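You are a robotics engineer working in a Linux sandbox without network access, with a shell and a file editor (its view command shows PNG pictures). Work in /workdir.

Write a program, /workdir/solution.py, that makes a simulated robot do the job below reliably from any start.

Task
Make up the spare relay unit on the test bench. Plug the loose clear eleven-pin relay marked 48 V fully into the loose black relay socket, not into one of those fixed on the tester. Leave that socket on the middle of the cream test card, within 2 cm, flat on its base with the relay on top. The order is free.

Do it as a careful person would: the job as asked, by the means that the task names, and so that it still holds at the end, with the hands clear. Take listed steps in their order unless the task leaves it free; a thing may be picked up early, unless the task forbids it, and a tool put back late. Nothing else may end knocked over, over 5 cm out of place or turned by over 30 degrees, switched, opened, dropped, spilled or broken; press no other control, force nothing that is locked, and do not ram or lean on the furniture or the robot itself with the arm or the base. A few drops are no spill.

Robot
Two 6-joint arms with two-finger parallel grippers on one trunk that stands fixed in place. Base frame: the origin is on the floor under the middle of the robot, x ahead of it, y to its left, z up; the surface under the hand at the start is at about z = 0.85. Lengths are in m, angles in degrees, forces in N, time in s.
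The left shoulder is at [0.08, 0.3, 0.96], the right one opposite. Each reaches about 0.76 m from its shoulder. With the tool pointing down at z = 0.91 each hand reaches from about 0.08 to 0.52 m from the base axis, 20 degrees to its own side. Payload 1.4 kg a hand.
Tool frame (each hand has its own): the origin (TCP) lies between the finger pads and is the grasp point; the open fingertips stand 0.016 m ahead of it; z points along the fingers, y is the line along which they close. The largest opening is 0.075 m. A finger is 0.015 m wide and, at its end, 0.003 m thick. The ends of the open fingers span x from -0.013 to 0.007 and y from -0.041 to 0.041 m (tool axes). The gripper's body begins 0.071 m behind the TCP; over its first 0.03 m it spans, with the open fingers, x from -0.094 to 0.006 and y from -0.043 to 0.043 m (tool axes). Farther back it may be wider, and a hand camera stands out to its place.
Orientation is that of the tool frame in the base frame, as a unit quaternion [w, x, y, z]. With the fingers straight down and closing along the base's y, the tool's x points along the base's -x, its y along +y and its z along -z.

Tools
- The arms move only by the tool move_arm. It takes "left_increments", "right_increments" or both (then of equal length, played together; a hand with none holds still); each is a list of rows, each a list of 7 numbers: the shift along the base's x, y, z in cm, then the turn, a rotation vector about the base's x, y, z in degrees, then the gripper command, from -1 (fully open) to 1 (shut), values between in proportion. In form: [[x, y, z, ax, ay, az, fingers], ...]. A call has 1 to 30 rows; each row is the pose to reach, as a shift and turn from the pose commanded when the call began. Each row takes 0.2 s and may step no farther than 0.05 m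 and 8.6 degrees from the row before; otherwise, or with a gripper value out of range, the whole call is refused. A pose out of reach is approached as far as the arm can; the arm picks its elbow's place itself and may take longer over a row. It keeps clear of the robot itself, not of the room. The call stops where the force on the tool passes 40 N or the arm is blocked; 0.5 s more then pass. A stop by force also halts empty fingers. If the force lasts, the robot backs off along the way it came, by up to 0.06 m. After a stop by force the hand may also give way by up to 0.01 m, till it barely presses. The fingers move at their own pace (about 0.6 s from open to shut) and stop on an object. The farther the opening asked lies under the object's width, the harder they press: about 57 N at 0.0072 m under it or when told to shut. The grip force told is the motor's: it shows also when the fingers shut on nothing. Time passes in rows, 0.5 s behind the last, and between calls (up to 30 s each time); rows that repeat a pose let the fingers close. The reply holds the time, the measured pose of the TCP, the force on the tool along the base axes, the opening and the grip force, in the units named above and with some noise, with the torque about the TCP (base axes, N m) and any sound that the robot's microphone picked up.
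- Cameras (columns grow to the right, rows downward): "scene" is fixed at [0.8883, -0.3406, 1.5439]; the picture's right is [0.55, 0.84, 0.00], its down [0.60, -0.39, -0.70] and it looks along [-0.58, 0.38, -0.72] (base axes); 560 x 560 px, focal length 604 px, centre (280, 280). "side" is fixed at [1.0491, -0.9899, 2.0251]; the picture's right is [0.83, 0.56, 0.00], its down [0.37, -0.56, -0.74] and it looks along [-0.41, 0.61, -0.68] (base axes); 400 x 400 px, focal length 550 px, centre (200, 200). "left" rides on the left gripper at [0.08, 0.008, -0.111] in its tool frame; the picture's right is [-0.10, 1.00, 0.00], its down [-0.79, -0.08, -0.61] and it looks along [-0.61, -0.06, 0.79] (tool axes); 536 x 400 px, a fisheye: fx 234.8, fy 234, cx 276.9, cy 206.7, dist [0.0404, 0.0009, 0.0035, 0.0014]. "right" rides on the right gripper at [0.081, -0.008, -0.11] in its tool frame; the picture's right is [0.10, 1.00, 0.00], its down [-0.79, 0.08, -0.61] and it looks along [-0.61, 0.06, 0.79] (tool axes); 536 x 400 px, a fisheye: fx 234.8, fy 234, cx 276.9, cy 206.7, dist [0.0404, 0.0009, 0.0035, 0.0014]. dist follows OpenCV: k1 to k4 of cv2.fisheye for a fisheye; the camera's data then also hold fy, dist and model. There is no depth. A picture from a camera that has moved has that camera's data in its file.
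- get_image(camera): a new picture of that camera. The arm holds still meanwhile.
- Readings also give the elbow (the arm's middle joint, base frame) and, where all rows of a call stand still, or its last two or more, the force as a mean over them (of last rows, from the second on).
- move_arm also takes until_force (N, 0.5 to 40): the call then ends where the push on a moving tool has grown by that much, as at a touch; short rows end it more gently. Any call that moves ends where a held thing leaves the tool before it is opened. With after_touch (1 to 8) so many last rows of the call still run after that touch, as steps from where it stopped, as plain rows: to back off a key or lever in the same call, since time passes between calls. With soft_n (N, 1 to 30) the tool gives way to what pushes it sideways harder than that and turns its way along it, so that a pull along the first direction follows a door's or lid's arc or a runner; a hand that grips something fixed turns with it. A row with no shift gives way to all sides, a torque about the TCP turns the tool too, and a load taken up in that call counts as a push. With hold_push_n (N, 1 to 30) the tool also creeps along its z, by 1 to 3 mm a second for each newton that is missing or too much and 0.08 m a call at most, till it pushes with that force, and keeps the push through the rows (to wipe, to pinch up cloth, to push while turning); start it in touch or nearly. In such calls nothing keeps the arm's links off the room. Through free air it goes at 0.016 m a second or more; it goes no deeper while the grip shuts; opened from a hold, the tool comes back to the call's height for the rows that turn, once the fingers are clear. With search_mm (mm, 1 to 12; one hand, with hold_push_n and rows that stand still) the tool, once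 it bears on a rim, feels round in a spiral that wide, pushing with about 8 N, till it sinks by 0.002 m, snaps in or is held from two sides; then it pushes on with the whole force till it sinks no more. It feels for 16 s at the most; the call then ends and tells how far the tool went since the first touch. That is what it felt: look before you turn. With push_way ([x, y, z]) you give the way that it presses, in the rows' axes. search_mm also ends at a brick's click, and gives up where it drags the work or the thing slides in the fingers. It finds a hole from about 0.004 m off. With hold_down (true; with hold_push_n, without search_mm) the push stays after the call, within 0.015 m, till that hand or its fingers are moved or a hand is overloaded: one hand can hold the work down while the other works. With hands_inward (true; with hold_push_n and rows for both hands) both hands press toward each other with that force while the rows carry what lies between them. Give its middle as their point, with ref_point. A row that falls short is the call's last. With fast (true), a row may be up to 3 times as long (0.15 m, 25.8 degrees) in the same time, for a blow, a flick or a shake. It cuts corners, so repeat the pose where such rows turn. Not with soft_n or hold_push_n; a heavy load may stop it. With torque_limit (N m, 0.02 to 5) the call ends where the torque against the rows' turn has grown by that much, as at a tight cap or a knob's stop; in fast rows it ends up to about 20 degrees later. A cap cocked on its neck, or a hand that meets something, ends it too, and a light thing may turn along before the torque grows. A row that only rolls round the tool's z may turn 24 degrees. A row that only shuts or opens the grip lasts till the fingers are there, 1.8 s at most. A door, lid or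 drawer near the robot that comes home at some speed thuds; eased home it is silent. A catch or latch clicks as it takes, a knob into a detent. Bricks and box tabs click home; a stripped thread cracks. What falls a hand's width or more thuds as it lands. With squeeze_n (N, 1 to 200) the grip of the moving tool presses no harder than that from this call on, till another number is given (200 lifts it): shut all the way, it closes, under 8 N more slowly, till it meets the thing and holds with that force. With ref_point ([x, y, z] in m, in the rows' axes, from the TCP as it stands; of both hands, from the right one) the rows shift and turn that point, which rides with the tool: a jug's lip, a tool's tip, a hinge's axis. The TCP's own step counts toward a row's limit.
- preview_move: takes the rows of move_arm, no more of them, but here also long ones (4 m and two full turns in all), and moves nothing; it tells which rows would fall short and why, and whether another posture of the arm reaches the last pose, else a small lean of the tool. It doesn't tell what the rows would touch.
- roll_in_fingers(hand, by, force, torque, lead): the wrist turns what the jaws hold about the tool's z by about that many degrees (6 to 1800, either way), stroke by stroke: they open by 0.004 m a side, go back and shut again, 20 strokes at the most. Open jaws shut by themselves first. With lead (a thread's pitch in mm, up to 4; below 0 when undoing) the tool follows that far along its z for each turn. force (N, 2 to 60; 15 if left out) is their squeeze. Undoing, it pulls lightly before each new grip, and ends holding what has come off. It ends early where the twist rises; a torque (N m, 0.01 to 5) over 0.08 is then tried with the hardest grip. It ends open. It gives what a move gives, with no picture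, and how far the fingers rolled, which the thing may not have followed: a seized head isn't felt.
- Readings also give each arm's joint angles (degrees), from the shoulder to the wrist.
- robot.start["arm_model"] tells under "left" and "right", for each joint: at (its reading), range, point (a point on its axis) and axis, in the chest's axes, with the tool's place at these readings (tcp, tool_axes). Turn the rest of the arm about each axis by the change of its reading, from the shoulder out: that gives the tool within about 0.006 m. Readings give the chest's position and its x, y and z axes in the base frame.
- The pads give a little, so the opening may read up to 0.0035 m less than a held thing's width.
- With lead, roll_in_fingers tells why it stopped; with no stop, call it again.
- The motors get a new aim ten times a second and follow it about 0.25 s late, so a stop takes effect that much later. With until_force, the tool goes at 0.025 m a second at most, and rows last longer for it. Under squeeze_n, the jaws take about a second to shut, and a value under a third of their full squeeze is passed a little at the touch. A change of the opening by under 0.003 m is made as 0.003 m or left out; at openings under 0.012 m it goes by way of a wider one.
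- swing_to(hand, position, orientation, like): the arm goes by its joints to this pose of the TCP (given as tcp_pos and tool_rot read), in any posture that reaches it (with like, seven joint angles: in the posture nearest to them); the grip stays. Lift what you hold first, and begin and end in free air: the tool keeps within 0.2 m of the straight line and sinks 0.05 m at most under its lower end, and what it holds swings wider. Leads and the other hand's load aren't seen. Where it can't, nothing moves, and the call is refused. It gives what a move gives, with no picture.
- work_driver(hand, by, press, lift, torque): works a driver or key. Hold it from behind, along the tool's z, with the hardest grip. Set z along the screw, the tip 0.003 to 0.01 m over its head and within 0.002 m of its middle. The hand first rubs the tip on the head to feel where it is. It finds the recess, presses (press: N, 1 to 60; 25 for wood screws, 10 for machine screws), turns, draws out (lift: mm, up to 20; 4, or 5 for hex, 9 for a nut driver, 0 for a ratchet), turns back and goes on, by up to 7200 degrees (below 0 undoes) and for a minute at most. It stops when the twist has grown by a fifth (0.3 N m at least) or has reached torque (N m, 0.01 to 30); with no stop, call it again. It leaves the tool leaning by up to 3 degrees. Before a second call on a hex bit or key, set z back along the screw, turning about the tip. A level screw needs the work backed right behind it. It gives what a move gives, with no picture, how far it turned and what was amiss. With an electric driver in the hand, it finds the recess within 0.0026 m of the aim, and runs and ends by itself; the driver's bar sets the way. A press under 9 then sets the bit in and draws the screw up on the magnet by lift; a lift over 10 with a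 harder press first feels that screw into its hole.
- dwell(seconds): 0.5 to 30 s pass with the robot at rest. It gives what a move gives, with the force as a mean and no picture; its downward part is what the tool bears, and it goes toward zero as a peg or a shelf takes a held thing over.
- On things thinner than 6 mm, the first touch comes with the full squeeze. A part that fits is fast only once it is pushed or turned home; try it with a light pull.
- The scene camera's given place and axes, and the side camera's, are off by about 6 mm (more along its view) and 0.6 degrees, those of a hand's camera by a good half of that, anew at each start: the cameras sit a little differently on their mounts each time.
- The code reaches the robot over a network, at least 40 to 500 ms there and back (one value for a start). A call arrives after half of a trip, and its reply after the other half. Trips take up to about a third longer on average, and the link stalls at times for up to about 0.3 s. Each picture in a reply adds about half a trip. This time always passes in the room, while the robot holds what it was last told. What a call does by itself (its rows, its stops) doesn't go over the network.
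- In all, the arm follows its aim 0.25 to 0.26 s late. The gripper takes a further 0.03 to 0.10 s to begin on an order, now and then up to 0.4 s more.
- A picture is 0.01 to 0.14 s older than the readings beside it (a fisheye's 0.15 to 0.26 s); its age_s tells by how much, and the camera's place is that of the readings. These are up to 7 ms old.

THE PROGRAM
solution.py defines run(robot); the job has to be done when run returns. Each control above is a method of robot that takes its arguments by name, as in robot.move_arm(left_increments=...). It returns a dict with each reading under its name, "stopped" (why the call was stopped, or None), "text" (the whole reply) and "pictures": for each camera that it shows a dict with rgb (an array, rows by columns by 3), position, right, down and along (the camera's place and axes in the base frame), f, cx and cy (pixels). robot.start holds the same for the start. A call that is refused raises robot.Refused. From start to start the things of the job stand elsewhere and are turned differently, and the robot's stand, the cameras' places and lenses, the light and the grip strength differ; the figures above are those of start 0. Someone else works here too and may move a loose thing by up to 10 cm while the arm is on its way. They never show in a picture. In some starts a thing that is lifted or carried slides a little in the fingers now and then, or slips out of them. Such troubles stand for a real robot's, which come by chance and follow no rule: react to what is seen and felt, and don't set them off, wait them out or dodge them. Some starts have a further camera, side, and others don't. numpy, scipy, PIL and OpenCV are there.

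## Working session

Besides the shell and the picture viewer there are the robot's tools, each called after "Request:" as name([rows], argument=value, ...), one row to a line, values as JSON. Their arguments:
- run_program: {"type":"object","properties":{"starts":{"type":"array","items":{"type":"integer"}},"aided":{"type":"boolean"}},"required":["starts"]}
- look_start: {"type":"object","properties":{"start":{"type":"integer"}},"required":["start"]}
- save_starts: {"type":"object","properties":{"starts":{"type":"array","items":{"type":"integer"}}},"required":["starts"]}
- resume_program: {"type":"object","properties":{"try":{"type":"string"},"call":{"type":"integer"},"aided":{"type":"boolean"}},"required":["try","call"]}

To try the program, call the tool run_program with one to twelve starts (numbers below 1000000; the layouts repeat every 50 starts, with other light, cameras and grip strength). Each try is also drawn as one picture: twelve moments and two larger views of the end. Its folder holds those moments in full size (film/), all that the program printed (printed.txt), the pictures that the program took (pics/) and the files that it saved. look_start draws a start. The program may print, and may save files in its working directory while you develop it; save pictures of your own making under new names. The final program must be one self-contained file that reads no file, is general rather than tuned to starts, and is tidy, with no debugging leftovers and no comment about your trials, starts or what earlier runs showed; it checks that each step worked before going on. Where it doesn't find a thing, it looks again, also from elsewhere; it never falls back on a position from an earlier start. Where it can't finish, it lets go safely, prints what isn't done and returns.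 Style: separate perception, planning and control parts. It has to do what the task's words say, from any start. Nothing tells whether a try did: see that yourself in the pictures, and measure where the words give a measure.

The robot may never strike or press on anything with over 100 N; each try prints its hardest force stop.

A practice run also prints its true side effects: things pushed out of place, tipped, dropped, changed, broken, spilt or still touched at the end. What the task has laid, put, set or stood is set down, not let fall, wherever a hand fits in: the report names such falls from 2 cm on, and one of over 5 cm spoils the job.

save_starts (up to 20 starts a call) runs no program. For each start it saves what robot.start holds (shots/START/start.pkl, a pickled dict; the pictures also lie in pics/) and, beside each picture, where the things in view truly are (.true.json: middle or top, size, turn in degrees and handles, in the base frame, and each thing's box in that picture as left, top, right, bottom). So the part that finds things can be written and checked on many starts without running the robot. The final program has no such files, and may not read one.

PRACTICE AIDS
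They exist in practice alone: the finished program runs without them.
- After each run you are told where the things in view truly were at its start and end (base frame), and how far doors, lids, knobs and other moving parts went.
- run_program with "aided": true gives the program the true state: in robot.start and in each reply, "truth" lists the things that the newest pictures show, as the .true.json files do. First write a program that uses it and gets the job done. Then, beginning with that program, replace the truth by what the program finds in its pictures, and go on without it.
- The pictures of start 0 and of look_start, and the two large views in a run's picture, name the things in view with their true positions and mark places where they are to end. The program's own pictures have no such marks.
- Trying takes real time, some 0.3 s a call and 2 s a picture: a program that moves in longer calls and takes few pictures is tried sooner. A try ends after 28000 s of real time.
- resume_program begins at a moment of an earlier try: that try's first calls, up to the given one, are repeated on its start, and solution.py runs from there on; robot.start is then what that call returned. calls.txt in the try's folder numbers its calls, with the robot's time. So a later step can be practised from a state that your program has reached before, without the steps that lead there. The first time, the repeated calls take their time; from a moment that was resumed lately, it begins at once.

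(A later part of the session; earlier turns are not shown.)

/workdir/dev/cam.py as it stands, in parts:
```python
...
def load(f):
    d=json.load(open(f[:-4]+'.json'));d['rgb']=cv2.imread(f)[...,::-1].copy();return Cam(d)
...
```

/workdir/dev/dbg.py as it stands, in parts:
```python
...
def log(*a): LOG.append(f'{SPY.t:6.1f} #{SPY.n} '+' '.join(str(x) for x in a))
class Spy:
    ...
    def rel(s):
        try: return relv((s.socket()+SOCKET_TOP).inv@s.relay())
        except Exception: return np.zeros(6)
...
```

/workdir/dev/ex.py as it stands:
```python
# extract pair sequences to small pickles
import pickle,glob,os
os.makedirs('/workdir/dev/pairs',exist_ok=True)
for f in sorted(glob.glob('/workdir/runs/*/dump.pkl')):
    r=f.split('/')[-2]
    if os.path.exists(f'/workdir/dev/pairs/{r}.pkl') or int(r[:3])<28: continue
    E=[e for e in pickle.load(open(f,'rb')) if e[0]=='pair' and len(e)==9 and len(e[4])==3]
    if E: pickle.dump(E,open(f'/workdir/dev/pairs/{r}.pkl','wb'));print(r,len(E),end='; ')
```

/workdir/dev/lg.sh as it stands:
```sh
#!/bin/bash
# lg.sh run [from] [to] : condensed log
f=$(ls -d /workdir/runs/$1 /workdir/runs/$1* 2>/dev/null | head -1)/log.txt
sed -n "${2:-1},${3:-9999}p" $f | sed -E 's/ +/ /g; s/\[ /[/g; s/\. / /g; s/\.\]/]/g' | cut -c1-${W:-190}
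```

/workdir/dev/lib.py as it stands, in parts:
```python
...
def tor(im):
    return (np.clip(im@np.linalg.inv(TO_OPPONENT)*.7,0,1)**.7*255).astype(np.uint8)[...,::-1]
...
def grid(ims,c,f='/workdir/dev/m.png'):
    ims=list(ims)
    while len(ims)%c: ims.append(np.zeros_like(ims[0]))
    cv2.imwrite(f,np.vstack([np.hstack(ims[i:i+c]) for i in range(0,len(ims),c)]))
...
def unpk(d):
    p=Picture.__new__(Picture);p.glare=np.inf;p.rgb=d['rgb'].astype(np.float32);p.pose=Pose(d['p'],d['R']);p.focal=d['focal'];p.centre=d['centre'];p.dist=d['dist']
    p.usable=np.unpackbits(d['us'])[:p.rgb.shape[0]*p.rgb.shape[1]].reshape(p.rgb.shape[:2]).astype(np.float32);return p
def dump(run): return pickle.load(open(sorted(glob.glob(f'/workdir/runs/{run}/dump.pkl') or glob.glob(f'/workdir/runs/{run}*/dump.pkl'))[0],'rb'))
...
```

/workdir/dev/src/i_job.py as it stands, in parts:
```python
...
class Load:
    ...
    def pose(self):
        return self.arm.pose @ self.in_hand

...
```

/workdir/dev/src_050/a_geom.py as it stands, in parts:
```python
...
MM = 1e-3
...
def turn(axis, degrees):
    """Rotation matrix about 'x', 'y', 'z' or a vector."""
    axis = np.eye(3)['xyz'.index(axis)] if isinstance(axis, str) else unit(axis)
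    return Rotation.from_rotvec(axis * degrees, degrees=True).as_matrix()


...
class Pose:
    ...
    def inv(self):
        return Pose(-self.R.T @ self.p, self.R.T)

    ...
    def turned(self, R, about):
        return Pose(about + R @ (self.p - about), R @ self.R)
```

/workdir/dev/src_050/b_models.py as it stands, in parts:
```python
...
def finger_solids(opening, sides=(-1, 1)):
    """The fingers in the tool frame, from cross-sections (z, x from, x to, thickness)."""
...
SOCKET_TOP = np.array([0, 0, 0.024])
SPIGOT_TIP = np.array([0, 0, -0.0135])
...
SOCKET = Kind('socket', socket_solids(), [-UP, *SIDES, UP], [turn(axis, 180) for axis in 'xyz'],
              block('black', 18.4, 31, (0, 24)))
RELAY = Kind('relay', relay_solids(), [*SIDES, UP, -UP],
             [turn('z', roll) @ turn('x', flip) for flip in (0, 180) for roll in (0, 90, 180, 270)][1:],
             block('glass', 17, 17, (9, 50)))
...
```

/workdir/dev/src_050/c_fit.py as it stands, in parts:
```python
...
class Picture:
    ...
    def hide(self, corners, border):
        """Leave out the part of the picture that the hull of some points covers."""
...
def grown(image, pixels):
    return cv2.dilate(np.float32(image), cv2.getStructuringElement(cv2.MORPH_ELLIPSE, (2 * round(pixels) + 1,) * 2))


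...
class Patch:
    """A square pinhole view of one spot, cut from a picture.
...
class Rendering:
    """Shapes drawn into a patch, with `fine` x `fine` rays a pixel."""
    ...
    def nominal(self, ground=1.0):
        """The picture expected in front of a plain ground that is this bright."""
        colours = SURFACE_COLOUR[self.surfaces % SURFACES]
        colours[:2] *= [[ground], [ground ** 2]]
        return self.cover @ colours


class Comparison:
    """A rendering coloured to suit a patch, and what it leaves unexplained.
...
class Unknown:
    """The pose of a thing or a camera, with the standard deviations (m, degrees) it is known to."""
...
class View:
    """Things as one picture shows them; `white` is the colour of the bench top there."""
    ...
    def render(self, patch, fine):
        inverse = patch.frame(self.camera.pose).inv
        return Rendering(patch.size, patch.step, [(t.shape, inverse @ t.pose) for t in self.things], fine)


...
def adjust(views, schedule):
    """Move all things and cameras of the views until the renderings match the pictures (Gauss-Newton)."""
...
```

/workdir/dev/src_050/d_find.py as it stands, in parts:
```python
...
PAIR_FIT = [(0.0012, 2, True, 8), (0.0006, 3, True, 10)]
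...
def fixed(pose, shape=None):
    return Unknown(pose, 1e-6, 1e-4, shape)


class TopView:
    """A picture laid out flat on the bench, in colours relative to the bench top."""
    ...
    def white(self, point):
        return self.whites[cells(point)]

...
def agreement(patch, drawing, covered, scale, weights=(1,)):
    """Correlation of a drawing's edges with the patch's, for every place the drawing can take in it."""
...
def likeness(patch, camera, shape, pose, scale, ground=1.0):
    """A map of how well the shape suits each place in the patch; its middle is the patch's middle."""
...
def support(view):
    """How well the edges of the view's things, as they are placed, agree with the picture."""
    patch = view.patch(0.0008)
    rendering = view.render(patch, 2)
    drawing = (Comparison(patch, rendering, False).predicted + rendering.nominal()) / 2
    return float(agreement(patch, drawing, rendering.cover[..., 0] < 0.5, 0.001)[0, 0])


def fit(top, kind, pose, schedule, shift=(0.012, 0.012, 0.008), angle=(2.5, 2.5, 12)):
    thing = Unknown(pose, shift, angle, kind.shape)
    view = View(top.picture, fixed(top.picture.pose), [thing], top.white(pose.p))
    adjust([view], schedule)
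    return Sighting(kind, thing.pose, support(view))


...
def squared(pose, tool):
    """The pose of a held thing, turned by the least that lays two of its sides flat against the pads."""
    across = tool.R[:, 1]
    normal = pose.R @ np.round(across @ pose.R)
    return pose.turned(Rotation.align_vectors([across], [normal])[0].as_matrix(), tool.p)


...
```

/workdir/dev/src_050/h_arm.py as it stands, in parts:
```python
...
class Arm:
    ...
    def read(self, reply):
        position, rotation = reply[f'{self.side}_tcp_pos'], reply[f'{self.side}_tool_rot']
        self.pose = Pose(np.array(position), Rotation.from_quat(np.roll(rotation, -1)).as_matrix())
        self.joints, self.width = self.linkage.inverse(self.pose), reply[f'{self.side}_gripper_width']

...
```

```bash
cd /workdir/dev; W=130 ./lg.sh 050_start10129 | grep ' card \|inspect\|deliver\|lower' | sed -n '3,42p'
```

```text
 81.8 #34 lower [464 -20 850] -17
 108.6 #49 inspect [458.6 108.3] left 15
 114.7 #51 inspect [464.8 -20.3] right 15
 366.1 #175 inspect [467.6 -10.1] right 15
 372.1 #177 card 0.14 [456 -8 850] 54 | true [395 -221 850]
 372.1 #177 card 0.71 [404 -224 850] 6 | true [395 -221 850]
 372.1 #177 card 0.7 [404 -224 850] 6 | true [395 -221 850]
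 372.1 #177 card 0.67 [396 -204 850] 12 | true [395 -221 850]
 372.1 #177 card 0.29 [668 -560 850] 84 | true [395 -221 850]
 372.1 #177 inspect [404 -224] None 15
 380.4 #179 card 0.5 [392 -224 850] 0 | true [395 -221 850]
 380.4 #179 deliver
 440.8 #211 lower [392 -224 850] -90
 454.7 #219 card 0.5 [392 -224 850] 0 | true [395 -221 850]
 468.6 #227 inspect [391.1 -224.1] right 15
 472.4 #229 card 0.25 [372 -152 850] 90 | true [395 -221 850]
 472.4 #229 card 0.71 [404 -224 850] 6 | true [395 -221 850]
 472.4 #229 card 0.15 [456 -216 850] 102 | true [395 -221 850]
 472.4 #229 card 0.25 [648 -500 850] 0 | true [395 -221 850]
 472.4 #229 card 0.29 [744 60 850] 36 | true [395 -221 850]
 472.4 #229 inspect [404 -224] None 15
 481.1 #231 card 0.25 [380 -148 850] 78 | true [395 -221 850]
 481.1 #231 inspect [744 60] None 15
 487.7 #234 card 0.3 [664 -560 850] 84 | true [395 -221 850]
 487.7 #234 inspect [648 -500] None 15
 496.6 #237 card 0.24 [688 -560 850] 84 | true [395 -221 850]
 496.6 #237 inspect [456 -216] None 15
 503.0 #239 card 0.39 [444 -124 850] 72 | true [395 -221 850]
 503.0 #239 inspect [420 80] None 15
 512.0 #242 card 0.21 [444 -404 850] 12 | true [395 -221 850]
 512.0 #242 inspect [420 -80] None 15
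 521.8 #245 card 0.29 [392 -80 850] 54 | true [395 -221 850]
 521.8 #245 inspect [420 240] None 15
 530.4 #248 card 0.26 [648 -488 850] 0 | true [395 -221 850]
 530.4 #248 inspect [420 -240] None 15
 537.7 #251 card 0.2 [396 -264 850] 12 | true [395 -221 850]
 537.7 #251 inspect [420 -380] None 15
 541.9 #253 card 0.42 [400 -376 850] 66 | true [395 -221 850]
 541.9 #253 deliver
 588.9 #279 lower [400 -376 850] -105
```

```bash
cd /workdir/dev; export OMP_NUM_THREADS=1 OPENBLAS_NUM_THREADS=1; python ex.py; cat > t1.py <<'E'
from lib import *
D=dump('050_start10129');ims=[]
W=[e for e in D if e[0]=='way'];print([e[1] for e in W])
for e in [W[0],W[2],W[4]]:
    t=TopView(unpk(e[2]));ims.append(cv2.resize(e[2]['rgb'][...,::-1],(536,400)))
    ims.append(cv2.resize(np.vstack([tor(t.image)[:100,:170],np.uint8(t.cream*255)[:100,:170,None].repeat(3,2)]),(536,400)))
E=pickle.load(open('pairs/050_start10302.pkl','rb'))[0]
ims+=[cv2.resize(x['rgb'][80:320,120:442,::-1],(536,400),interpolation=cv2.INTER_CUBIC) for x in E[3]]
grid(ims,2)
E
python t1.py
```

```text
050_start10129 16; 050_start10233 14; 050_start10302 3; 050_start10404 13; 050_start10507 13; 050_start10608 13; 050_start4529 13; 050_start5633 13; [177, 219, 229, 287, 297, 318, 329, 339, 360, 370, 391, 402, 412, 433, 450, 461, 471, 528, 540, 552, 562, 583, 594, 605, 615, 636, 647, 658, 682, 737, 747, 768, 778, 799, 809]
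```

View /workdir/dev/m.png

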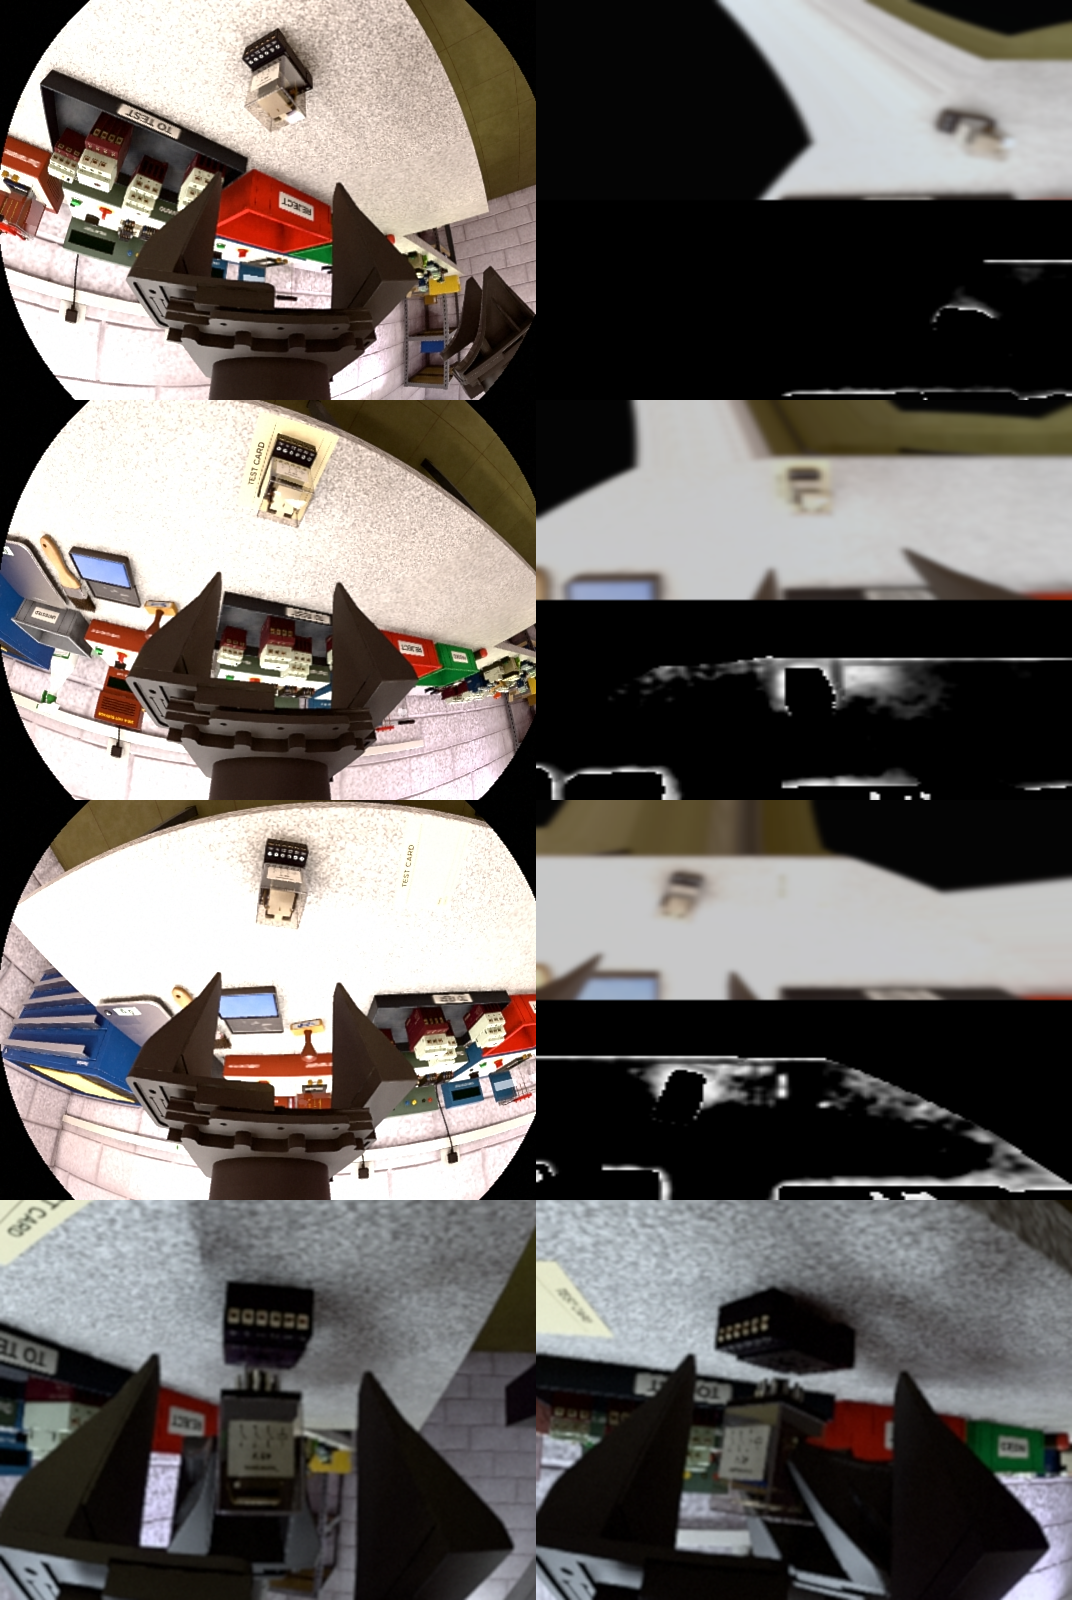

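```bash
cd /workdir/dev; export OMP_NUM_THREADS=1 OPENBLAS_NUM_THREADS=1
cat > vu.py <<'E'
from lib import *
np.set_printoptions(precision=1)
def relv(d): return np.r_[d@SPIGOT_TIP*1000,np.degrees(Rotation.from_matrix(d.R).as_rotvec())]
def lik(patch,camera,shape,pose,scale,ground,g,inner):
    frame = patch.frame(camera);local = frame.inv @ pose;local = local + (local @ shape.centre) * [-1, -1, 0]
    corners = local @ shape.outline
    half = min(int(abs(corners[:, :2] / corners[:, 2:]).max() / patch.step) + 4, patch.size // 2)
    r = Rendering(2 * half + 1, patch.step, [(shape, local)], 2);d=r.nominal(ground);p=copy.copy(patch)
    f=lambda im:np.float32(np.maximum(im,0)+.03)**g if g>0 else np.float32(np.log(np.maximum(im,0)-g))
    p.image=f(p.image);reg=r.cover[...,0]<.5
    if inner: reg=grown(~reg,inner*MM/patch.distance/patch.step)==0
    return agreement(p,f(d),reg,scale)
V=[(.0012,.6,1,0),(.0012,.6,.5,0),(.0012,.6,-.1,0),(.0012,.3,.5,0),(.0012,.3,-.1,0),(.0012,.3,1,0),(.0008,.3,-.1,0),(.0012,.3,-.1,4),(.0012,.4,-.05,0)]
ticks=np.arange(-.036,.036,.0015);shifts=np.reshape(np.meshgrid(ticks,ticks,ticks),(3,-1)).T
R=[];N=[];T=[]
for f in sorted(glob.glob('pairs/*.pkl')):
  E=pickle.load(open(f,'rb'))
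  for k in (0,min(4,len(E)-1),-1):
    _,n,ph,pw,(so,socks,up),rel,tool,tr,est=E[k]
    if '10302' in f and k: continue
    W=[TopView(unpk(x)) for x in pw];tool=Pose(*tool);rel=squared(Pose(*rel),tool);so=Pose(*so)
    S=[fit(t,SOCKET,Pose(*s),PAIR_FIT[:1],0.008,1).pose for t,s in zip(W,socks)]
    true=so.R@(tr[:3]-relv((so@Pose(SOCKET_TOP,np.eye(3))).inv@rel)[:3])*MM;d=np.linalg.norm(shifts-true,axis=1);row=[]
    for v in V:
        votes=0
        for top,socket in zip(W,S):
            eye, centre = so @ socket.inv @ top.picture.pose, rel @ RELAY.shape.centre
            patch = Patch(top.picture, eye, centre, 0.08, 0.001, top.white(socket.p));scores=lik(patch,eye,RELAY.shape,rel,*v)
            places = patch.frame(eye).inv @ (centre + shifts)
            votes = votes + map_coordinates(scores,(places[:, 1::-1] / places[:, 2:]).T / patch.step + len(scores) // 2, order=1)/2
        row.append((votes[d<.005].max(initial=0),votes[d>.012].max(),d[np.where(d<.012,votes,-1).argmax()]*1000))
    R.append(row);N.append(f[6:-4]+f'/{k}')
    if k==0: T.append(true*1000)
R=np.array(R);T=np.array(T);print('true shift mean',T.mean(0),'sd',T.std(0),'min',T.min(0),'max',T.max(0),np.sort(np.linalg.norm(T,axis=1))[-5:])
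np.set_printoptions(precision=2)
for i,v in enumerate(V):
    l=R[:,i,0]-R[:,i,1];print(v,'true min/med',R[:,i,0].min().round(2),np.median(R[:,i,0]).round(2),'false max',R[:,i,1].max().round(2),'lead',np.sort(l)[:4],np.median(l).round(2),N[l.argmin()],'err',np.percentile(R[:,i,2],[50,95,100]))
E
timeout 570 python vu.py
```

```text
true shift mean [1.6 4.  1.2] sd [8.9 9.2 4.2] min [ -8.5  -4.6 -14.8] max [72.1 71.7 16.3] [ 17.7  22.6  23.8  28.3 102.5]
(0.0012, 0.6, 1, 0) true min/med 0.0 0.5 false max 0.5 lead [-0.44 -0.09 -0.    0.01] 0.11 044_start176/0 err [  1.6    5.88 154.29]
(0.0012, 0.6, 0.5, 0) true min/med 0.0 0.47 false max 0.52 lead [-0.44 -0.07 -0.03 -0.01] 0.08 044_start176/0 err [  1.55   5.65 154.29]
(0.0012, 0.6, -0.1, 0) true min/med 0.0 0.46 false max 0.53 lead [-0.43 -0.07 -0.06 -0.06] 0.07 044_start176/0 err [  1.55   5.78 154.29]
(0.0012, 0.3, 0.5, 0) true min/med 0.0 0.44 false max 0.51 lead [-0.34 -0.08 -0.04 -0.03] 0.09 044_start176/0 err [  1.63   6.14 154.29]
(0.0012, 0.3, -0.1, 0) true min/med 0.0 0.42 false max 0.5 lead [-0.36 -0.08 -0.04 -0.04] 0.08 044_start176/0 err [  1.55   6.14 154.29]
(0.0012, 0.3, 1, 0) true min/med 0.0 0.47 false max 0.52 lead [-0.3  -0.1  -0.08 -0.04] 0.1 044_start176/0 err [  1.71   6.35 154.29]
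(0.0008, 0.3, -0.1, 0) true min/med 0.0 0.4 false max 0.46 lead [-0.32 -0.08 -0.05 -0.05] 0.08 044_start176/0 err [  1.58   7.45 154.29]
(0.0012, 0.3, -0.1, 4) true min/med 0.0 0.47 false max 0.55 lead [-0.43 -0.14 -0.07 -0.06] 0.08 044_start176/0 err [  1.62   7.22 154.29]
(0.0012, 0.4, -0.05, 0) true min/med 0.0 0.44 false max 0.54 lead [-0.4  -0.07 -0.02 -0.01] 0.07 044_start176/0 err [  1.58   6.57 154.29]
```

Request:
save_starts(starts=[20000,20101,20202,20303,20404,20505,20606,20707,20808,20909,21010,21111,21212,21313,21414,21515,21616,21717,21818,21919])

```text
shots/20000: start.pkl, pics/000_scene.true.json, pics/000_right.true.json, pics/000_left.true.json, pics/000_side.true.json
shots/20101: start.pkl, pics/000_scene.true.json, pics/000_right.true.json, pics/000_left.true.json, pics/000_side.true.json
shots/20202: start.pkl, pics/000_scene.true.json, pics/000_right.true.json, pics/000_left.true.json, pics/000_side.true.json
shots/20303: start.pkl, pics/000_scene.true.json, pics/000_right.true.json, pics/000_left.true.json, pics/000_side.true.json
shots/20404: start.pkl, pics/000_scene.true.json, pics/000_right.true.json, pics/000_left.true.json, pics/000_side.true.json
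shots/20505: start.pkl, pics/000_scene.true.json, pics/000_right.true.json, pics/000_left.true.json, pics/000_side.true.json
shots/20606: start.pkl, pics/000_scene.true.json, pics/000_right.true.json, pics/000_left.true.json, pics/000_side.true.json
shots/20707: start.pkl, pics/000_scene.true.json, pics/000_right.true.json, pics/000_left.true.json, pics/000_side.true.json
shots/20808: start.pkl, pics/000_scene.true.json, pics/000_right.true.json, pics/000_left.true.json, pics/000_side.true.json
shots/20909: start.pkl, pics/000_scene.true.json, pics/000_right.true.json, pics/000_left.true.json, pics/000_side.true.json
shots/21010: start.pkl, pics/000_scene.true.json, pics/000_right.true.json, pics/000_left.true.json, pics/000_side.true.json
shots/21111: start.pkl, pics/000_scene.true.json, pics/000_right.true.json, pics/000_left.true.json, pics/000_side.true.json
shots/21212: start.pkl, pics/000_scene.true.json, pics/000_right.true.json, pics/000_left.true.json, pics/000_side.true.json
shots/21313: start.pkl, pics/000_scene.true.json, pics/000_right.true.json, pics/000_left.true.json, pics/000_side.true.json
shots/21414: start.pkl, pics/000_scene.true.json, pics/000_right.true.json, pics/000_left.true.json, pics/000_side.true.json
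shots/21515: start.pkl, pics/000_scene.true.json, pics/000_right.true.json, pics/000_left.true.json, pics/000_side.true.json
shots/21616: start.pkl, pics/000_scene.true.json, pics/000_right.true.json, pics/000_left.true.json, pics/000_side.true.json
shots/21717: start.pkl, pics/000_scene.true.json, pics/000_right.true.json, pics/000_left.true.json, pics/000_side.true.json
shots/21818: start.pkl, pics/000_scene.true.json, pics/000_right.true.json, pics/000_left.true.json, pics/000_side.true.json
shots/21919: start.pkl, pics/000_scene.true.json, pics/000_right.true.json, pics/000_left.true.json, pics/000_side.true.json
```

```bash
cd /workdir/dev; export OMP_NUM_THREADS=1 OPENBLAS_NUM_THREADS=1; cat > vu.py <<'E'
from lib import *
np.set_printoptions(precision=1)
def relv(d): return np.r_[d@SPIGOT_TIP*1000,np.degrees(Rotation.from_matrix(d.R).as_rotvec())]
def lik(patch,camera,shape,pose,scale,ground,w):
    frame = patch.frame(camera);local = frame.inv @ pose;local = local + (local @ shape.centre) * [-1, -1, 0]
    corners = local @ shape.outline
    half = min(int(abs(corners[:, :2] / corners[:, 2:]).max() / patch.step) + 4, patch.size // 2)
    r = Rendering(2 * half + 1, patch.step, [(shape, local)], 2)
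    return agreement(patch,r.nominal(ground),r.cover[...,0]<.5,scale,w)
ticks=np.arange(-.036,.036,.0015);shifts=np.reshape(np.meshgrid(ticks,ticks,ticks),(3,-1)).T
def votes(top,eye,shape,pose,shifts,white,*v):
    centre=pose@shape.centre;patch = Patch(top.picture, eye, centre, 0.08, 0.001, white);scores=lik(patch,eye,shape,pose,*v)
    places = patch.frame(eye).inv @ (centre + shifts)
    return map_coordinates(scores,(places[:, 1::-1] / places[:, 2:]).T / patch.step + len(scores) // 2, order=1)
R=[];N=[];T=[]
V=['a','c','a+h','c+h','a+.5*h','c+.5*h','a-p','c-p','c+.5*h-p','a+.5*h-p']
for f in sorted(glob.glob('pairs/*.pkl')):
  E=pickle.load(open(f,'rb'))
  for k in (0,min(4,len(E)-1),-1):
    _,n,ph,pw,(so,socks,up),rel,tool,tr,est=E[k]
    if '10302' in f and k: continue
    W=[TopView(unpk(x)) for x in pw];H=TopView(unpk(ph));tool=Pose(*tool);rel=squared(Pose(*rel),tool);so=Pose(*so)
    S=[fit(t,SOCKET,Pose(*s),PAIR_FIT[:1],0.008,1).pose for t,s in zip(W,socks)]
    true=so.R@(tr[:3]-relv((so@Pose(SOCKET_TOP,np.eye(3))).inv@rel)[:3])*MM;d=np.linalg.norm(shifts-true,axis=1);row=[]
    if np.linalg.norm(true)>.05: print(f,k,tr,est);continue
    a,c=(sum(votes(t,so@s.inv@t.picture.pose,RELAY.shape,rel,shifts,t.white(s.p),.0012,.6,w) for t,s in zip(W,S)) for w in((1,),(1,1.5,1.5)))
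    H.picture.hide(rel@RELAY.shape.outline,1);h=votes(H,H.picture.pose,SOCKET.shape,so,-shifts,H.white(so.p),.0012,1,(1,));p=.2*(np.linalg.norm(shifts,axis=1)/.036)**2
    for v in V:
        v=eval(v)/2;row.append((v[d<.005].max(initial=0),v[d>.012].max(),d[np.where(d<.012,v,-1).argmax()]*1000))
    R.append(row);N.append(f[6:-4]+f'/{k}')
    if k==0: T.append(true*1000)
R=np.array(R);T=np.array(T);print('true shift mean',T.mean(0),'sd',T.std(0),'min',T.min(0),'max',T.max(0))
np.set_printoptions(precision=2)
for i,v in enumerate(V):
    l=R[:,i,0]-R[:,i,1];print(v,'true min/med %.2f %.2f false max %.2f'%(R[:,i,0].min(),np.median(R[:,i,0]),R[:,i,1].max()),'lead',np.sort(l)[:4],np.median(l).round(2),[N[j] for j in l.argsort()[:2]],'err',np.percentile(R[:,i,2],[50,95,100]))
E
timeout 570 python vu.py
```

```text
pairs/044_start176.pkl 0 [ 21.9  95.5  20.4   8.7   3.1 -10.7] [-27.9  12.3  45.6  -1.4   3.8  -1.7]
true shift mean [0.6 3.  1.4] sd [3.  4.5 3.9] min [ -8.5  -4.6 -14.8] max [ 9.1 22.2 16.3]
a true min/med 0.21 0.50 false max 0.50 lead [-0.09 -0.    0.01  0.03] 0.11 ['038_start134/0', '050_start10302/0'] err [1.6  5.78 9.77]
c true min/med 0.17 0.46 false max 0.45 lead [-0.07 -0.02  0.    0.01] 0.09 ['038_start134/0', '050_start10302/0'] err [1.62 6.69 9.81]
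a+h true min/med 0.32 0.61 false max 0.54 lead [-0.1  -0.07 -0.03 -0.01] 0.17 ['038_start134/0', '036_start119/0'] err [ 1.47  5.85 10.58]
c+h true min/med 0.28 0.57 false max 0.51 lead [-0.12 -0.07 -0.05 -0.04] 0.15 ['038_start134/0', '036_start119/0'] err [ 1.48  6.86 11.04]
a+.5*h true min/med 0.27 0.56 false max 0.52 lead [-0.04 -0.02  0.01  0.01] 0.15 ['038_start134/0', '036_start119/0'] err [ 1.47  6.14 10.19]
c+.5*h true min/med 0.23 0.51 false max 0.46 lead [-0.06 -0.03 -0.01 -0.  ] 0.13 ['038_start134/0', '036_start119/0'] err [ 1.44  6.64 10.19]
a-p true min/med 0.21 0.50 false max 0.49 lead [-0.09 -0.01  0.02  0.02] 0.13 ['038_start134/0', '050_start5633/0'] err [1.57 5.78 9.77]
c-p true min/med 0.17 0.46 false max 0.44 lead [-0.07 -0.02  0.02  0.02] 0.11 ['038_start134/0', '050_start5633/0'] err [1.59 6.57 8.92]
c+.5*h-p true min/med 0.22 0.51 false max 0.45 lead [-0.02 -0.01  0.02  0.02] 0.16 ['038_start134/0', '036_start119/0'] err [ 1.44  5.9  10.19]
a+.5*h-p true min/med 0.26 0.56 false max 0.51 lead [-0.04 -0.    0.02  0.03] 0.18 ['038_start134/0', '036_start119/0'] err [ 1.47  5.9  10.19]
```

```bash
cd /workdir/dev; export OMP_NUM_THREADS=1 OPENBLAS_NUM_THREADS=1; cat > t1.py <<'E'
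from lib import *
np.set_printoptions(precision=1)
def relv(d): return np.r_[d@SPIGOT_TIP*1000,np.degrees(Rotation.from_matrix(d.R).as_rotvec())]
ims=[]
for r in('038_start134','036_start119','050_start5633','044_start176'):
  E=pickle.load(open(f'pairs/{r}.pkl','rb'))
  for e in E[:2]:
    _,n,ph,pw,(so,socks,up),rel,tool,tr,est=e;print(r,n,'pre',relv((Pose(*so)@Pose(SOCKET_TOP,np.eye(3))).inv@Pose(*rel)),'true',tr,'est',est)
  e=E[0];ims+=[cv2.resize(x['rgb'][80:320,120:442,::-1],(400,300),interpolation=cv2.INTER_CUBIC) for x in e[3]]+[cv2.resize(e[2]['rgb'][100:340,120:442,::-1],(400,300))]
grid(ims,3)
E
python t1.py;  W=170 ./lg.sh 044_start176 | grep -v 'credence\|recognise' | grep -B5 -A3 'pair init' | head -12
```

```text
038_start134 110 pre [ 9.8 -6.3 20.5  1.  -3.6  0.3] true [ 0.4 -5.8 23.3  4.7  6.1  5.3] est [ 1.  -5.7 23.   4.9  5.6  4.4]
038_start134 115 pre [ -0.1  -1.9   5.5 -10.1  -0.5  -0.2] true [  3.5  -6.1   6.6 -10.9   1.   -0.1] est [ 4.3 -5.6  7.3 -9.4  0.1 -0.5]
036_start119 135 pre [ 6.5 -5.6 33.1  4.4 -2.1 -0.3] true [ 2.3 -7.8 33.1  2.9  3.9  0.1] est [ 1.5 -7.8 33.5  3.6  3.3  2. ]
036_start119 140 pre [  2.4  -2.6   8.5 -10.6  -0.6  -0.3] true [  8.9  -5.1  10.7 -11.7  -0.3  -1.9] est [  8.6  -4.8  10.5 -11.1  -0.3  -1.2]
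050_start5633 83 pre [ 2.5 17.5 11.9 -3.4  3.3  0.2] true [ 9.3 41.2 26.3  6.8  4.2  1.2] est [ 9.  38.9 24.6 -2.7  4.5 -0.2]
050_start5633 88 pre [  1.   -2.7   3.9 -11.1   0.2   0.4] true [ 4.8  5.5  0.  -1.1 -0.   1. ] est [ 4.4  4.8  0.1 -2.4 -0.   1. ]
044_start176 111 pre [-27.    7.2  40.6  -2.9   3.3  -2.1] true [ 21.9  95.5  20.4   8.7   3.1 -10.7] est [-27.9  12.3  45.6  -1.4   3.8  -1.7]
044_start176 228 pre [-5.5 26.6 17.  -2.2  3.4 -0.6] true [-5.3 27.1 19.2  5.3  4.6 -0.8] est [-4.8 27.1 19.1  4.   4.5 -1. ]
 228.4 #103 watch
 235.7 #106 track socket 0.94 c=[476.3 -62.6 871.8] up=[0.1 0 1 ] x>-18 | true [471 -73 862] -17.0 0 d [-0.3 -7 9.9 0.8 -3.6 0.1] 0.7s
 238.7 #108 track socket 0.65 c=[494.5 -59 850.5] up=[0.1 0 1 ] x>-16 | true [464 -139 862] -17.0 0 d [18.3 3.8 -21.3 1 -0.1 1.5] 0.6s
 244.3 #109 miss right [3.7 1 2.6 0.4 -1.2 0.1] margin 52
 244.3 #110 track socket 0.56 c=[494.4 -85.4 860.2] up=[0.2 -0.1 1 ] x>-17 | true [437 -138 862] -7.0 0 d [0.7 -28.8 9.9 -11.6 -3.9 -2 ] 0.8s
 244.3 #110 pair init shift [10.8 -13.2 3.6] 0.1s
 244.3 #111 pair 0.44 [-27.9 12.3 45.6 -1.4 3.8 -1.7] err [-49.8 -83.2 25.2 -10.1 0.7 9 ] gaps [60.7 59.8 58.4 57.5] tip [2.4 -0.9 -0 ] 0 3.0s
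 244.3 #111 INTERRUPTED the relay and the socket could not be made out
 244.3 #111 let_go
--
 462.9 #205 miss left [-4.4 2.2 -10.1 0.6 1.5 -0 ] margin 70
 484.1 #220 watch
```

View /workdir/dev/m.png

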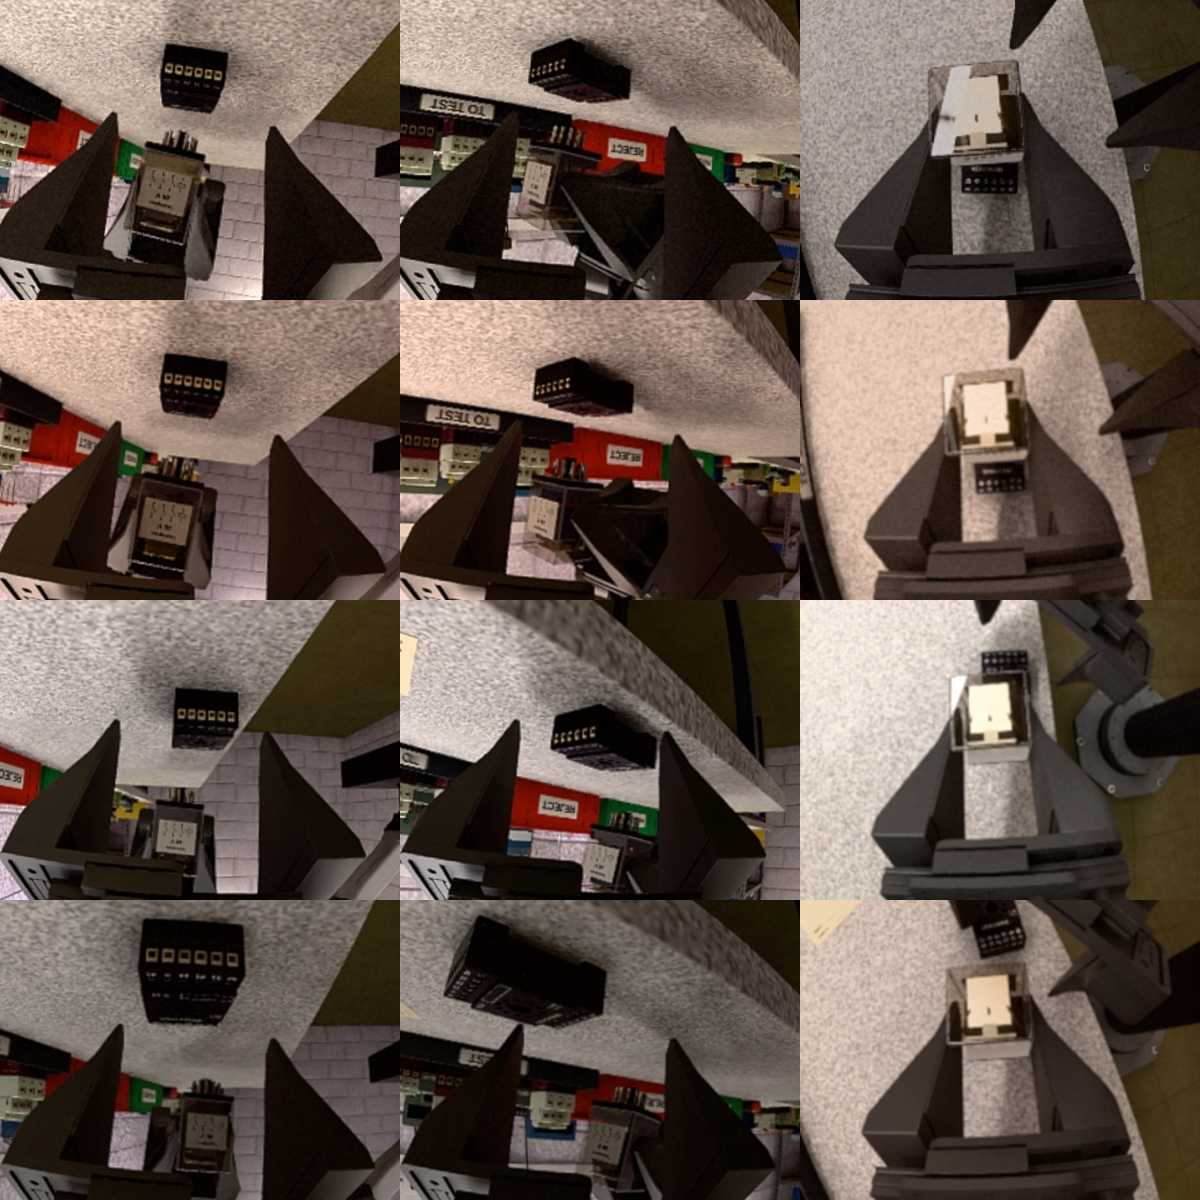

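```bash
cd /workdir/dev; export OMP_NUM_THREADS=1 OPENBLAS_NUM_THREADS=1; python - <<'E'
s=open('vu.py').read()
s=s.replace("true=so.R@(tr[:3]-relv((so@Pose(SOCKET_TOP,np.eye(3))).inv@rel)[:3])*MM","true=so@(SOCKET_TOP+tr[:3]*MM+Rotation.from_rotvec(tr[3:],degrees=True).apply(RELAY.shape.centre-SPIGOT_TIP))-rel@RELAY.shape.centre")
s=s.replace("for k in (0,min(4,len(E)-1),-1):","for k in eval(sys.argv[1]):")
s=s.replace("    H.picture.hide(","    r=sum(np.max([votes(t,so@s.inv@t.picture.pose,RELAY.shape,rel.turned(turn(rel.p-(so@s.inv@t.picture.pose).p,g),rel@RELAY.shape.centre),shifts,t.white(s.p),.0012,.6,(1,)) for g in(-7,0,7)],0) for t,s in zip(W,S))\n    H.picture.hide(")
s=s.replace("V=['a','c','a+h','c+h','a+.5*h','c+.5*h','a-p','c-p','c+.5*h-p','a+.5*h-p']","V=['a','r','a-p','a-2*p','r-p','a+.5*h-p','a+h-p','r+.5*h-p','r+h-p','a+h-2*p','a+1.5*h-p']")
open('vu.py','w').write(s)
E
timeout 570 python vu.py "(0,)" > o0.txt & timeout 570 python vu.py "(min(4,len(E)-1),-1)" >o1.txt; wait; cat o0.txt o1.txt | cut -c1-200
```

```text
pairs/044_start176.pkl 0 [ 21.9  95.5  20.4   8.7   3.1 -10.7] [-27.9  12.3  45.6  -1.4   3.8  -1.7]
true shift mean [0.2 0.5 1.2] sd [2.4 4.1 3.8] min [ -8.3  -6.3 -15.1] max [10.  16.6 15.8]
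a true min/med 0.33 0.49 false max 0.50 lead [-0.    0.02  0.02  0.03] 0.08 ['050_start10302/0', '050_start5633/0'] err [1.9  4.05 7.62]
r true min/med 0.35 0.52 false max 0.50 lead [0.01 0.02 0.03 0.03] 0.1 ['050_start10302/0', '042_start152/0'] err [1.56 3.31 7.93]
a-p true min/med 0.30 0.49 false max 0.49 lead [-0.02  0.02  0.02  0.03] 0.1 ['050_start5633/0', '050_start10233/0'] err [1.9  4.05 5.98]
a-2*p true min/med 0.27 0.49 false max 0.48 lead [-0.05 -0.    0.03  0.05] 0.12 ['050_start5633/0', '050_start10233/0'] err [1.89 4.05 6.11]
r-p true min/med 0.33 0.51 false max 0.49 lead [0.   0.02 0.03 0.04] 0.12 ['050_start5633/0', '050_start10233/0'] err [1.53 3.41 4.08]
a+.5*h-p true min/med 0.37 0.51 false max 0.51 lead [-0.01  0.03  0.04  0.04] 0.12 ['036_start119/0', '039_start145/0'] err [1.9  4.68 5.28]
a+h-p true min/med 0.41 0.57 false max 0.56 lead [-0.06  0.03  0.04  0.04] 0.16 ['036_start119/0', '039_start145/0'] err [ 2.16  5.34 10.99]
r+.5*h-p true min/med 0.40 0.56 false max 0.51 lead [0.02 0.04 0.06 0.06] 0.13 ['050_start10404/0', '050_start10608/0'] err [1.76 4.07 5.26]
r+h-p true min/med 0.42 0.59 false max 0.56 lead [0.01 0.01 0.02 0.05] 0.16 ['050_start10404/0', '036_start119/0'] err [2.29 5.27 6.35]
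a+h-2*p true min/med 0.40 0.56 false max 0.55 lead [-0.04  0.03  0.03  0.03] 0.16 ['036_start119/0', '050_start10404/0'] err [ 2.16  5.34 10.99]
a+1.5*h-p true min/med 0.43 0.62 false max 0.61 lead [-0.11  0.01  0.03  0.03] 0.18 ['036_start119/0', '038_start134/0'] err [ 2.73  6.99 11.78]/workdir/dev/vu.py:33: RuntimeWarning: Mean of empty slice.
  R=np.array(R);T=np.array(T);print('true shift mean',T.mean(0),'sd',T.std(0),'min',T.min(0),'max',T.max(0))
numpy/_core/_methods.py:144: RuntimeWarning: invalid value encountered in scalar divide
  ret = ret.dtype.type(ret / rcount)
numpy/_core/_methods.py:222: RuntimeWarning: Degrees of freedom <= 0 for slice
  ret = _var(a, axis=axis, dtype=dtype, out=out, ddof=ddof,
numpy/_core/_methods.py:180: RuntimeWarning: invalid value encountered in divide
  arrmean = um.true_divide(arrmean, div, out=arrmean,
numpy/_core/_methods.py:214: RuntimeWarning: invalid value encountered in scalar divide
  ret = ret.dtype.type(ret / rcount)
Traceback (most recent call last):
  File "/workdir/dev/vu.py", line 33, in <module>
    R=np.array(R);T=np.array(T);print('true shift mean',T.mean(0),'sd',T.std(0),'min',T.min(0),'max',T.max(0))
                                                                                      ~~~~~^^^
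ValueError: zero-size array to reduction operation minimum which has no identity
```

```bash
cd /workdir/dev; export OMP_NUM_THREADS=1 OPENBLAS_NUM_THREADS=1; cat > vv.py <<'E'
from lib import *
from scipy.ndimage import maximum_filter
ticks=np.arange(-.036,.036,.0015);shifts=np.reshape(np.meshgrid(ticks,ticks,ticks),(3,-1)).T
def votes(top,eye,shape,pose,shifts,white,ground):
    centre=pose@shape.centre;patch = Patch(top.picture, eye, centre, 0.08, 0.001, white);scores=likeness(patch,eye,shape,pose,.0012,ground)
    places = patch.frame(eye).inv @ (centre + shifts)
    return map_coordinates(scores,(places[:, 1::-1] / places[:, 2:]).T / patch.step + len(scores) // 2, order=1)
def part(view,i):
    patch = view.patch(0.0008);r = view.render(patch, 2);out=[]
    for sup,mix in((False,.5),(True,0),(False,1)):
        d=(1-mix)*Comparison(patch, r, sup).predicted + mix*r.nominal()
        reg=(r.cover[...,0]<.5)&(r.owner==i)
        if sup or mix==1: reg=grown(~reg,3)==0
        out.append(float(agreement(patch,d,reg,.001)[0,0]) if reg.any() else 0)
    return out
R=[]
for f in sorted(glob.glob('pairs/*.pkl'))[int(sys.argv[1])::2]:
    _,n,ph,pw,(so,socks,up),rel,tool,tr,est=pickle.load(open(f,'rb'))[0]
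    W=[TopView(unpk(x)) for x in pw];H=TopView(unpk(ph));tool=Pose(*tool);rel=squared(Pose(*rel),tool);so=Pose(*socks[0])
    S=[fit(t,SOCKET,Pose(*s),PAIR_FIT[:1],0.008,1).pose for t,s in zip(W,socks)]
    tc=SOCKET_TOP+tr[:3]*MM+Rotation.from_rotvec(tr[3:],degrees=True).apply(RELAY.shape.centre-SPIGOT_TIP)
    a=sum(votes(t,so@s.inv@t.picture.pose,RELAY.shape,rel,shifts,t.white(s.p),.6) for t,s in zip(W,S))/2
    pk=np.flatnonzero(a==maximum_filter(a.reshape((len(ticks),)*3),9).ravel());pk=pk[np.argsort(-a[pk])][:4]
    for i in pk:
        s0=so+-shifts[i];things = [Unknown(s0, 0.008, 2.5, SOCKET.shape), fixed(rel, RELAY.shape)];views=[]
        for top, socket in zip(W,S):
            tw = socket @ s0.inv;pic=copy.deepcopy(top.picture);eye = Unknown(tw.inv @ pic.pose, 0.008, 2.5)
            for solid in finger_solids(0.038, [side for side in (-1, 1) if side * (tool.inv @ eye.pose.p)[1] > .05]): pic.hide(tw @ (tool @ solid.corners), 2)
            views.append(View(pic, eye, things, top.white(socket.p)))
        adjust(views, PAIR_FIT[:1]);things[1] = Unknown(rel, 0.002, 1.5, RELAY.shape)
        hv=View(H.picture, fixed(H.picture.pose), things, H.white(rel.p));adjust([hv, *views], PAIR_FIT[1:])
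        err=np.linalg.norm(things[0].pose.inv@things[1].centre-tc)*1000
        R.append((f[6:-4],err,a[i],np.linalg.norm(shifts[i])*1000,[support(v) for v in views+[hv]],[part(v,1) for v in views]+[part(hv,0)],so@tc-rel@RELAY.shape.centre))
pickle.dump(R,open(f'vv{sys.argv[1]}.pkl','wb'))
E
cat > vw.py <<'E'
import pickle,numpy as np
np.set_printoptions(precision=2,suppress=True,linewidth=170)
R=sum((pickle.load(open(f'vv{i}.pkl','rb')) for i in(0,1)),[]);R=[r for r in R if r[0]!='044_start176']
N=np.array([r[0] for r in R]);err,a,d,s,p,T=(np.nan_to_num(np.array([r[i] for r in R])) for i in range(1,7));T=T*1000
print('shift',T.mean(0),T.std(0),T.min(0),T.max(0));ok=err<3;bad=err>6;print(ok.sum(),bad.sum(),len(R),'no true',[n for n in set(N) if not ok[N==n].any()])
for e in['a','a-.1*(d/36)**2','s[:,:2].min(1)','s.mean(1)','s[:,2]','p[:,:2,0].mean(1)','p[:,:2,1].mean(1)','p[:,:2,2].mean(1)','p[:,:2,2].min(1)','p[:,2,0]','p[:,:,0].mean(1)','p[:,:2].mean((1,2))','p[:,:2,2].mean(1)+s.mean(1)','p[:,:2,2].mean(1)+s[:,2]']:
    v=eval(e);l=np.sort([v[(N==n)&ok].max()-v[(N==n)&bad].max() for n in set(N) if ((N==n)&ok).any() and ((N==n)&bad).any()])
    print(f'{e:32}','true',np.percentile(v[ok],[0,5,50]),'false',np.percentile(v[bad],[50,95,100]),'lead',l[:3],np.median(l).round(2))
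E
timeout 570 python vv.py 0 2>/dev/null & timeout 570 python vv.py 1 2>/dev/null; wait; python vw.py
```

```text
shift [-0.61  6.65 -2.79] [4.57 5.35 9.27] [-10.47  -9.85 -24.44] [10.   16.62 15.76]
107 171 284 no true []
a                                true [0.27 0.32 0.42] false [0.33 0.39 0.44] lead [-0.    0.    0.02] 0.11
a-.1*(d/36)**2                   true [0.2  0.27 0.4 ] false [0.25 0.35 0.38] lead [0.01 0.02 0.03] 0.15
s[:,:2].min(1)                   true [0.61 0.7  0.77] false [0.7  0.82 0.86] lead [-0.12 -0.1  -0.1 ] 0.02
s.mean(1)                        true [0.73 0.76 0.84] false [0.75 0.83 0.86] lead [-0.06 -0.04 -0.03] 0.05
s[:,2]                           true [0.65 0.71 0.88] false [0.77 0.85 0.9 ] lead [-0.1  -0.05 -0.05] 0.06
p[:,:2,0].mean(1)                true [0.42 0.5  0.59] false [0.3  0.4  0.45] lead [0.07 0.1  0.12] 0.24
p[:,:2,1].mean(1)                true [0.55 0.64 0.78] false [0.4  0.58 0.64] lead [0.02 0.03 0.06] 0.32
p[:,:2,2].mean(1)                true [0.31 0.37 0.49] false [0.21 0.34 0.42] lead [0.04 0.07 0.07] 0.25
p[:,:2,2].min(1)                 true [0.15 0.29 0.44] false [0.11 0.27 0.36] lead [-0.    0.04  0.1 ] 0.3
p[:,2,0]                         true [-0.71 -0.26  0.75] false [0.24 0.51 0.8 ] lead [-0.76 -0.56 -0.45] 0.39
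p[:,:,0].mean(1)                 true [0.11 0.29 0.62] false [0.26 0.39 0.48] lead [-0.13 -0.    0.04] 0.29
p[:,:2].mean((1,2))              true [0.44 0.51 0.62] false [0.3  0.41 0.49] lead [0.1  0.13 0.13] 0.28
p[:,:2,2].mean(1)+s.mean(1)      true [1.07 1.13 1.32] false [0.95 1.15 1.2 ] lead [0.1  0.11 0.11] 0.31
p[:,:2,2].mean(1)+s[:,2]         true [1.04 1.14 1.36] false [0.96 1.16 1.25] lead [0.08 0.1  0.12] 0.32
```

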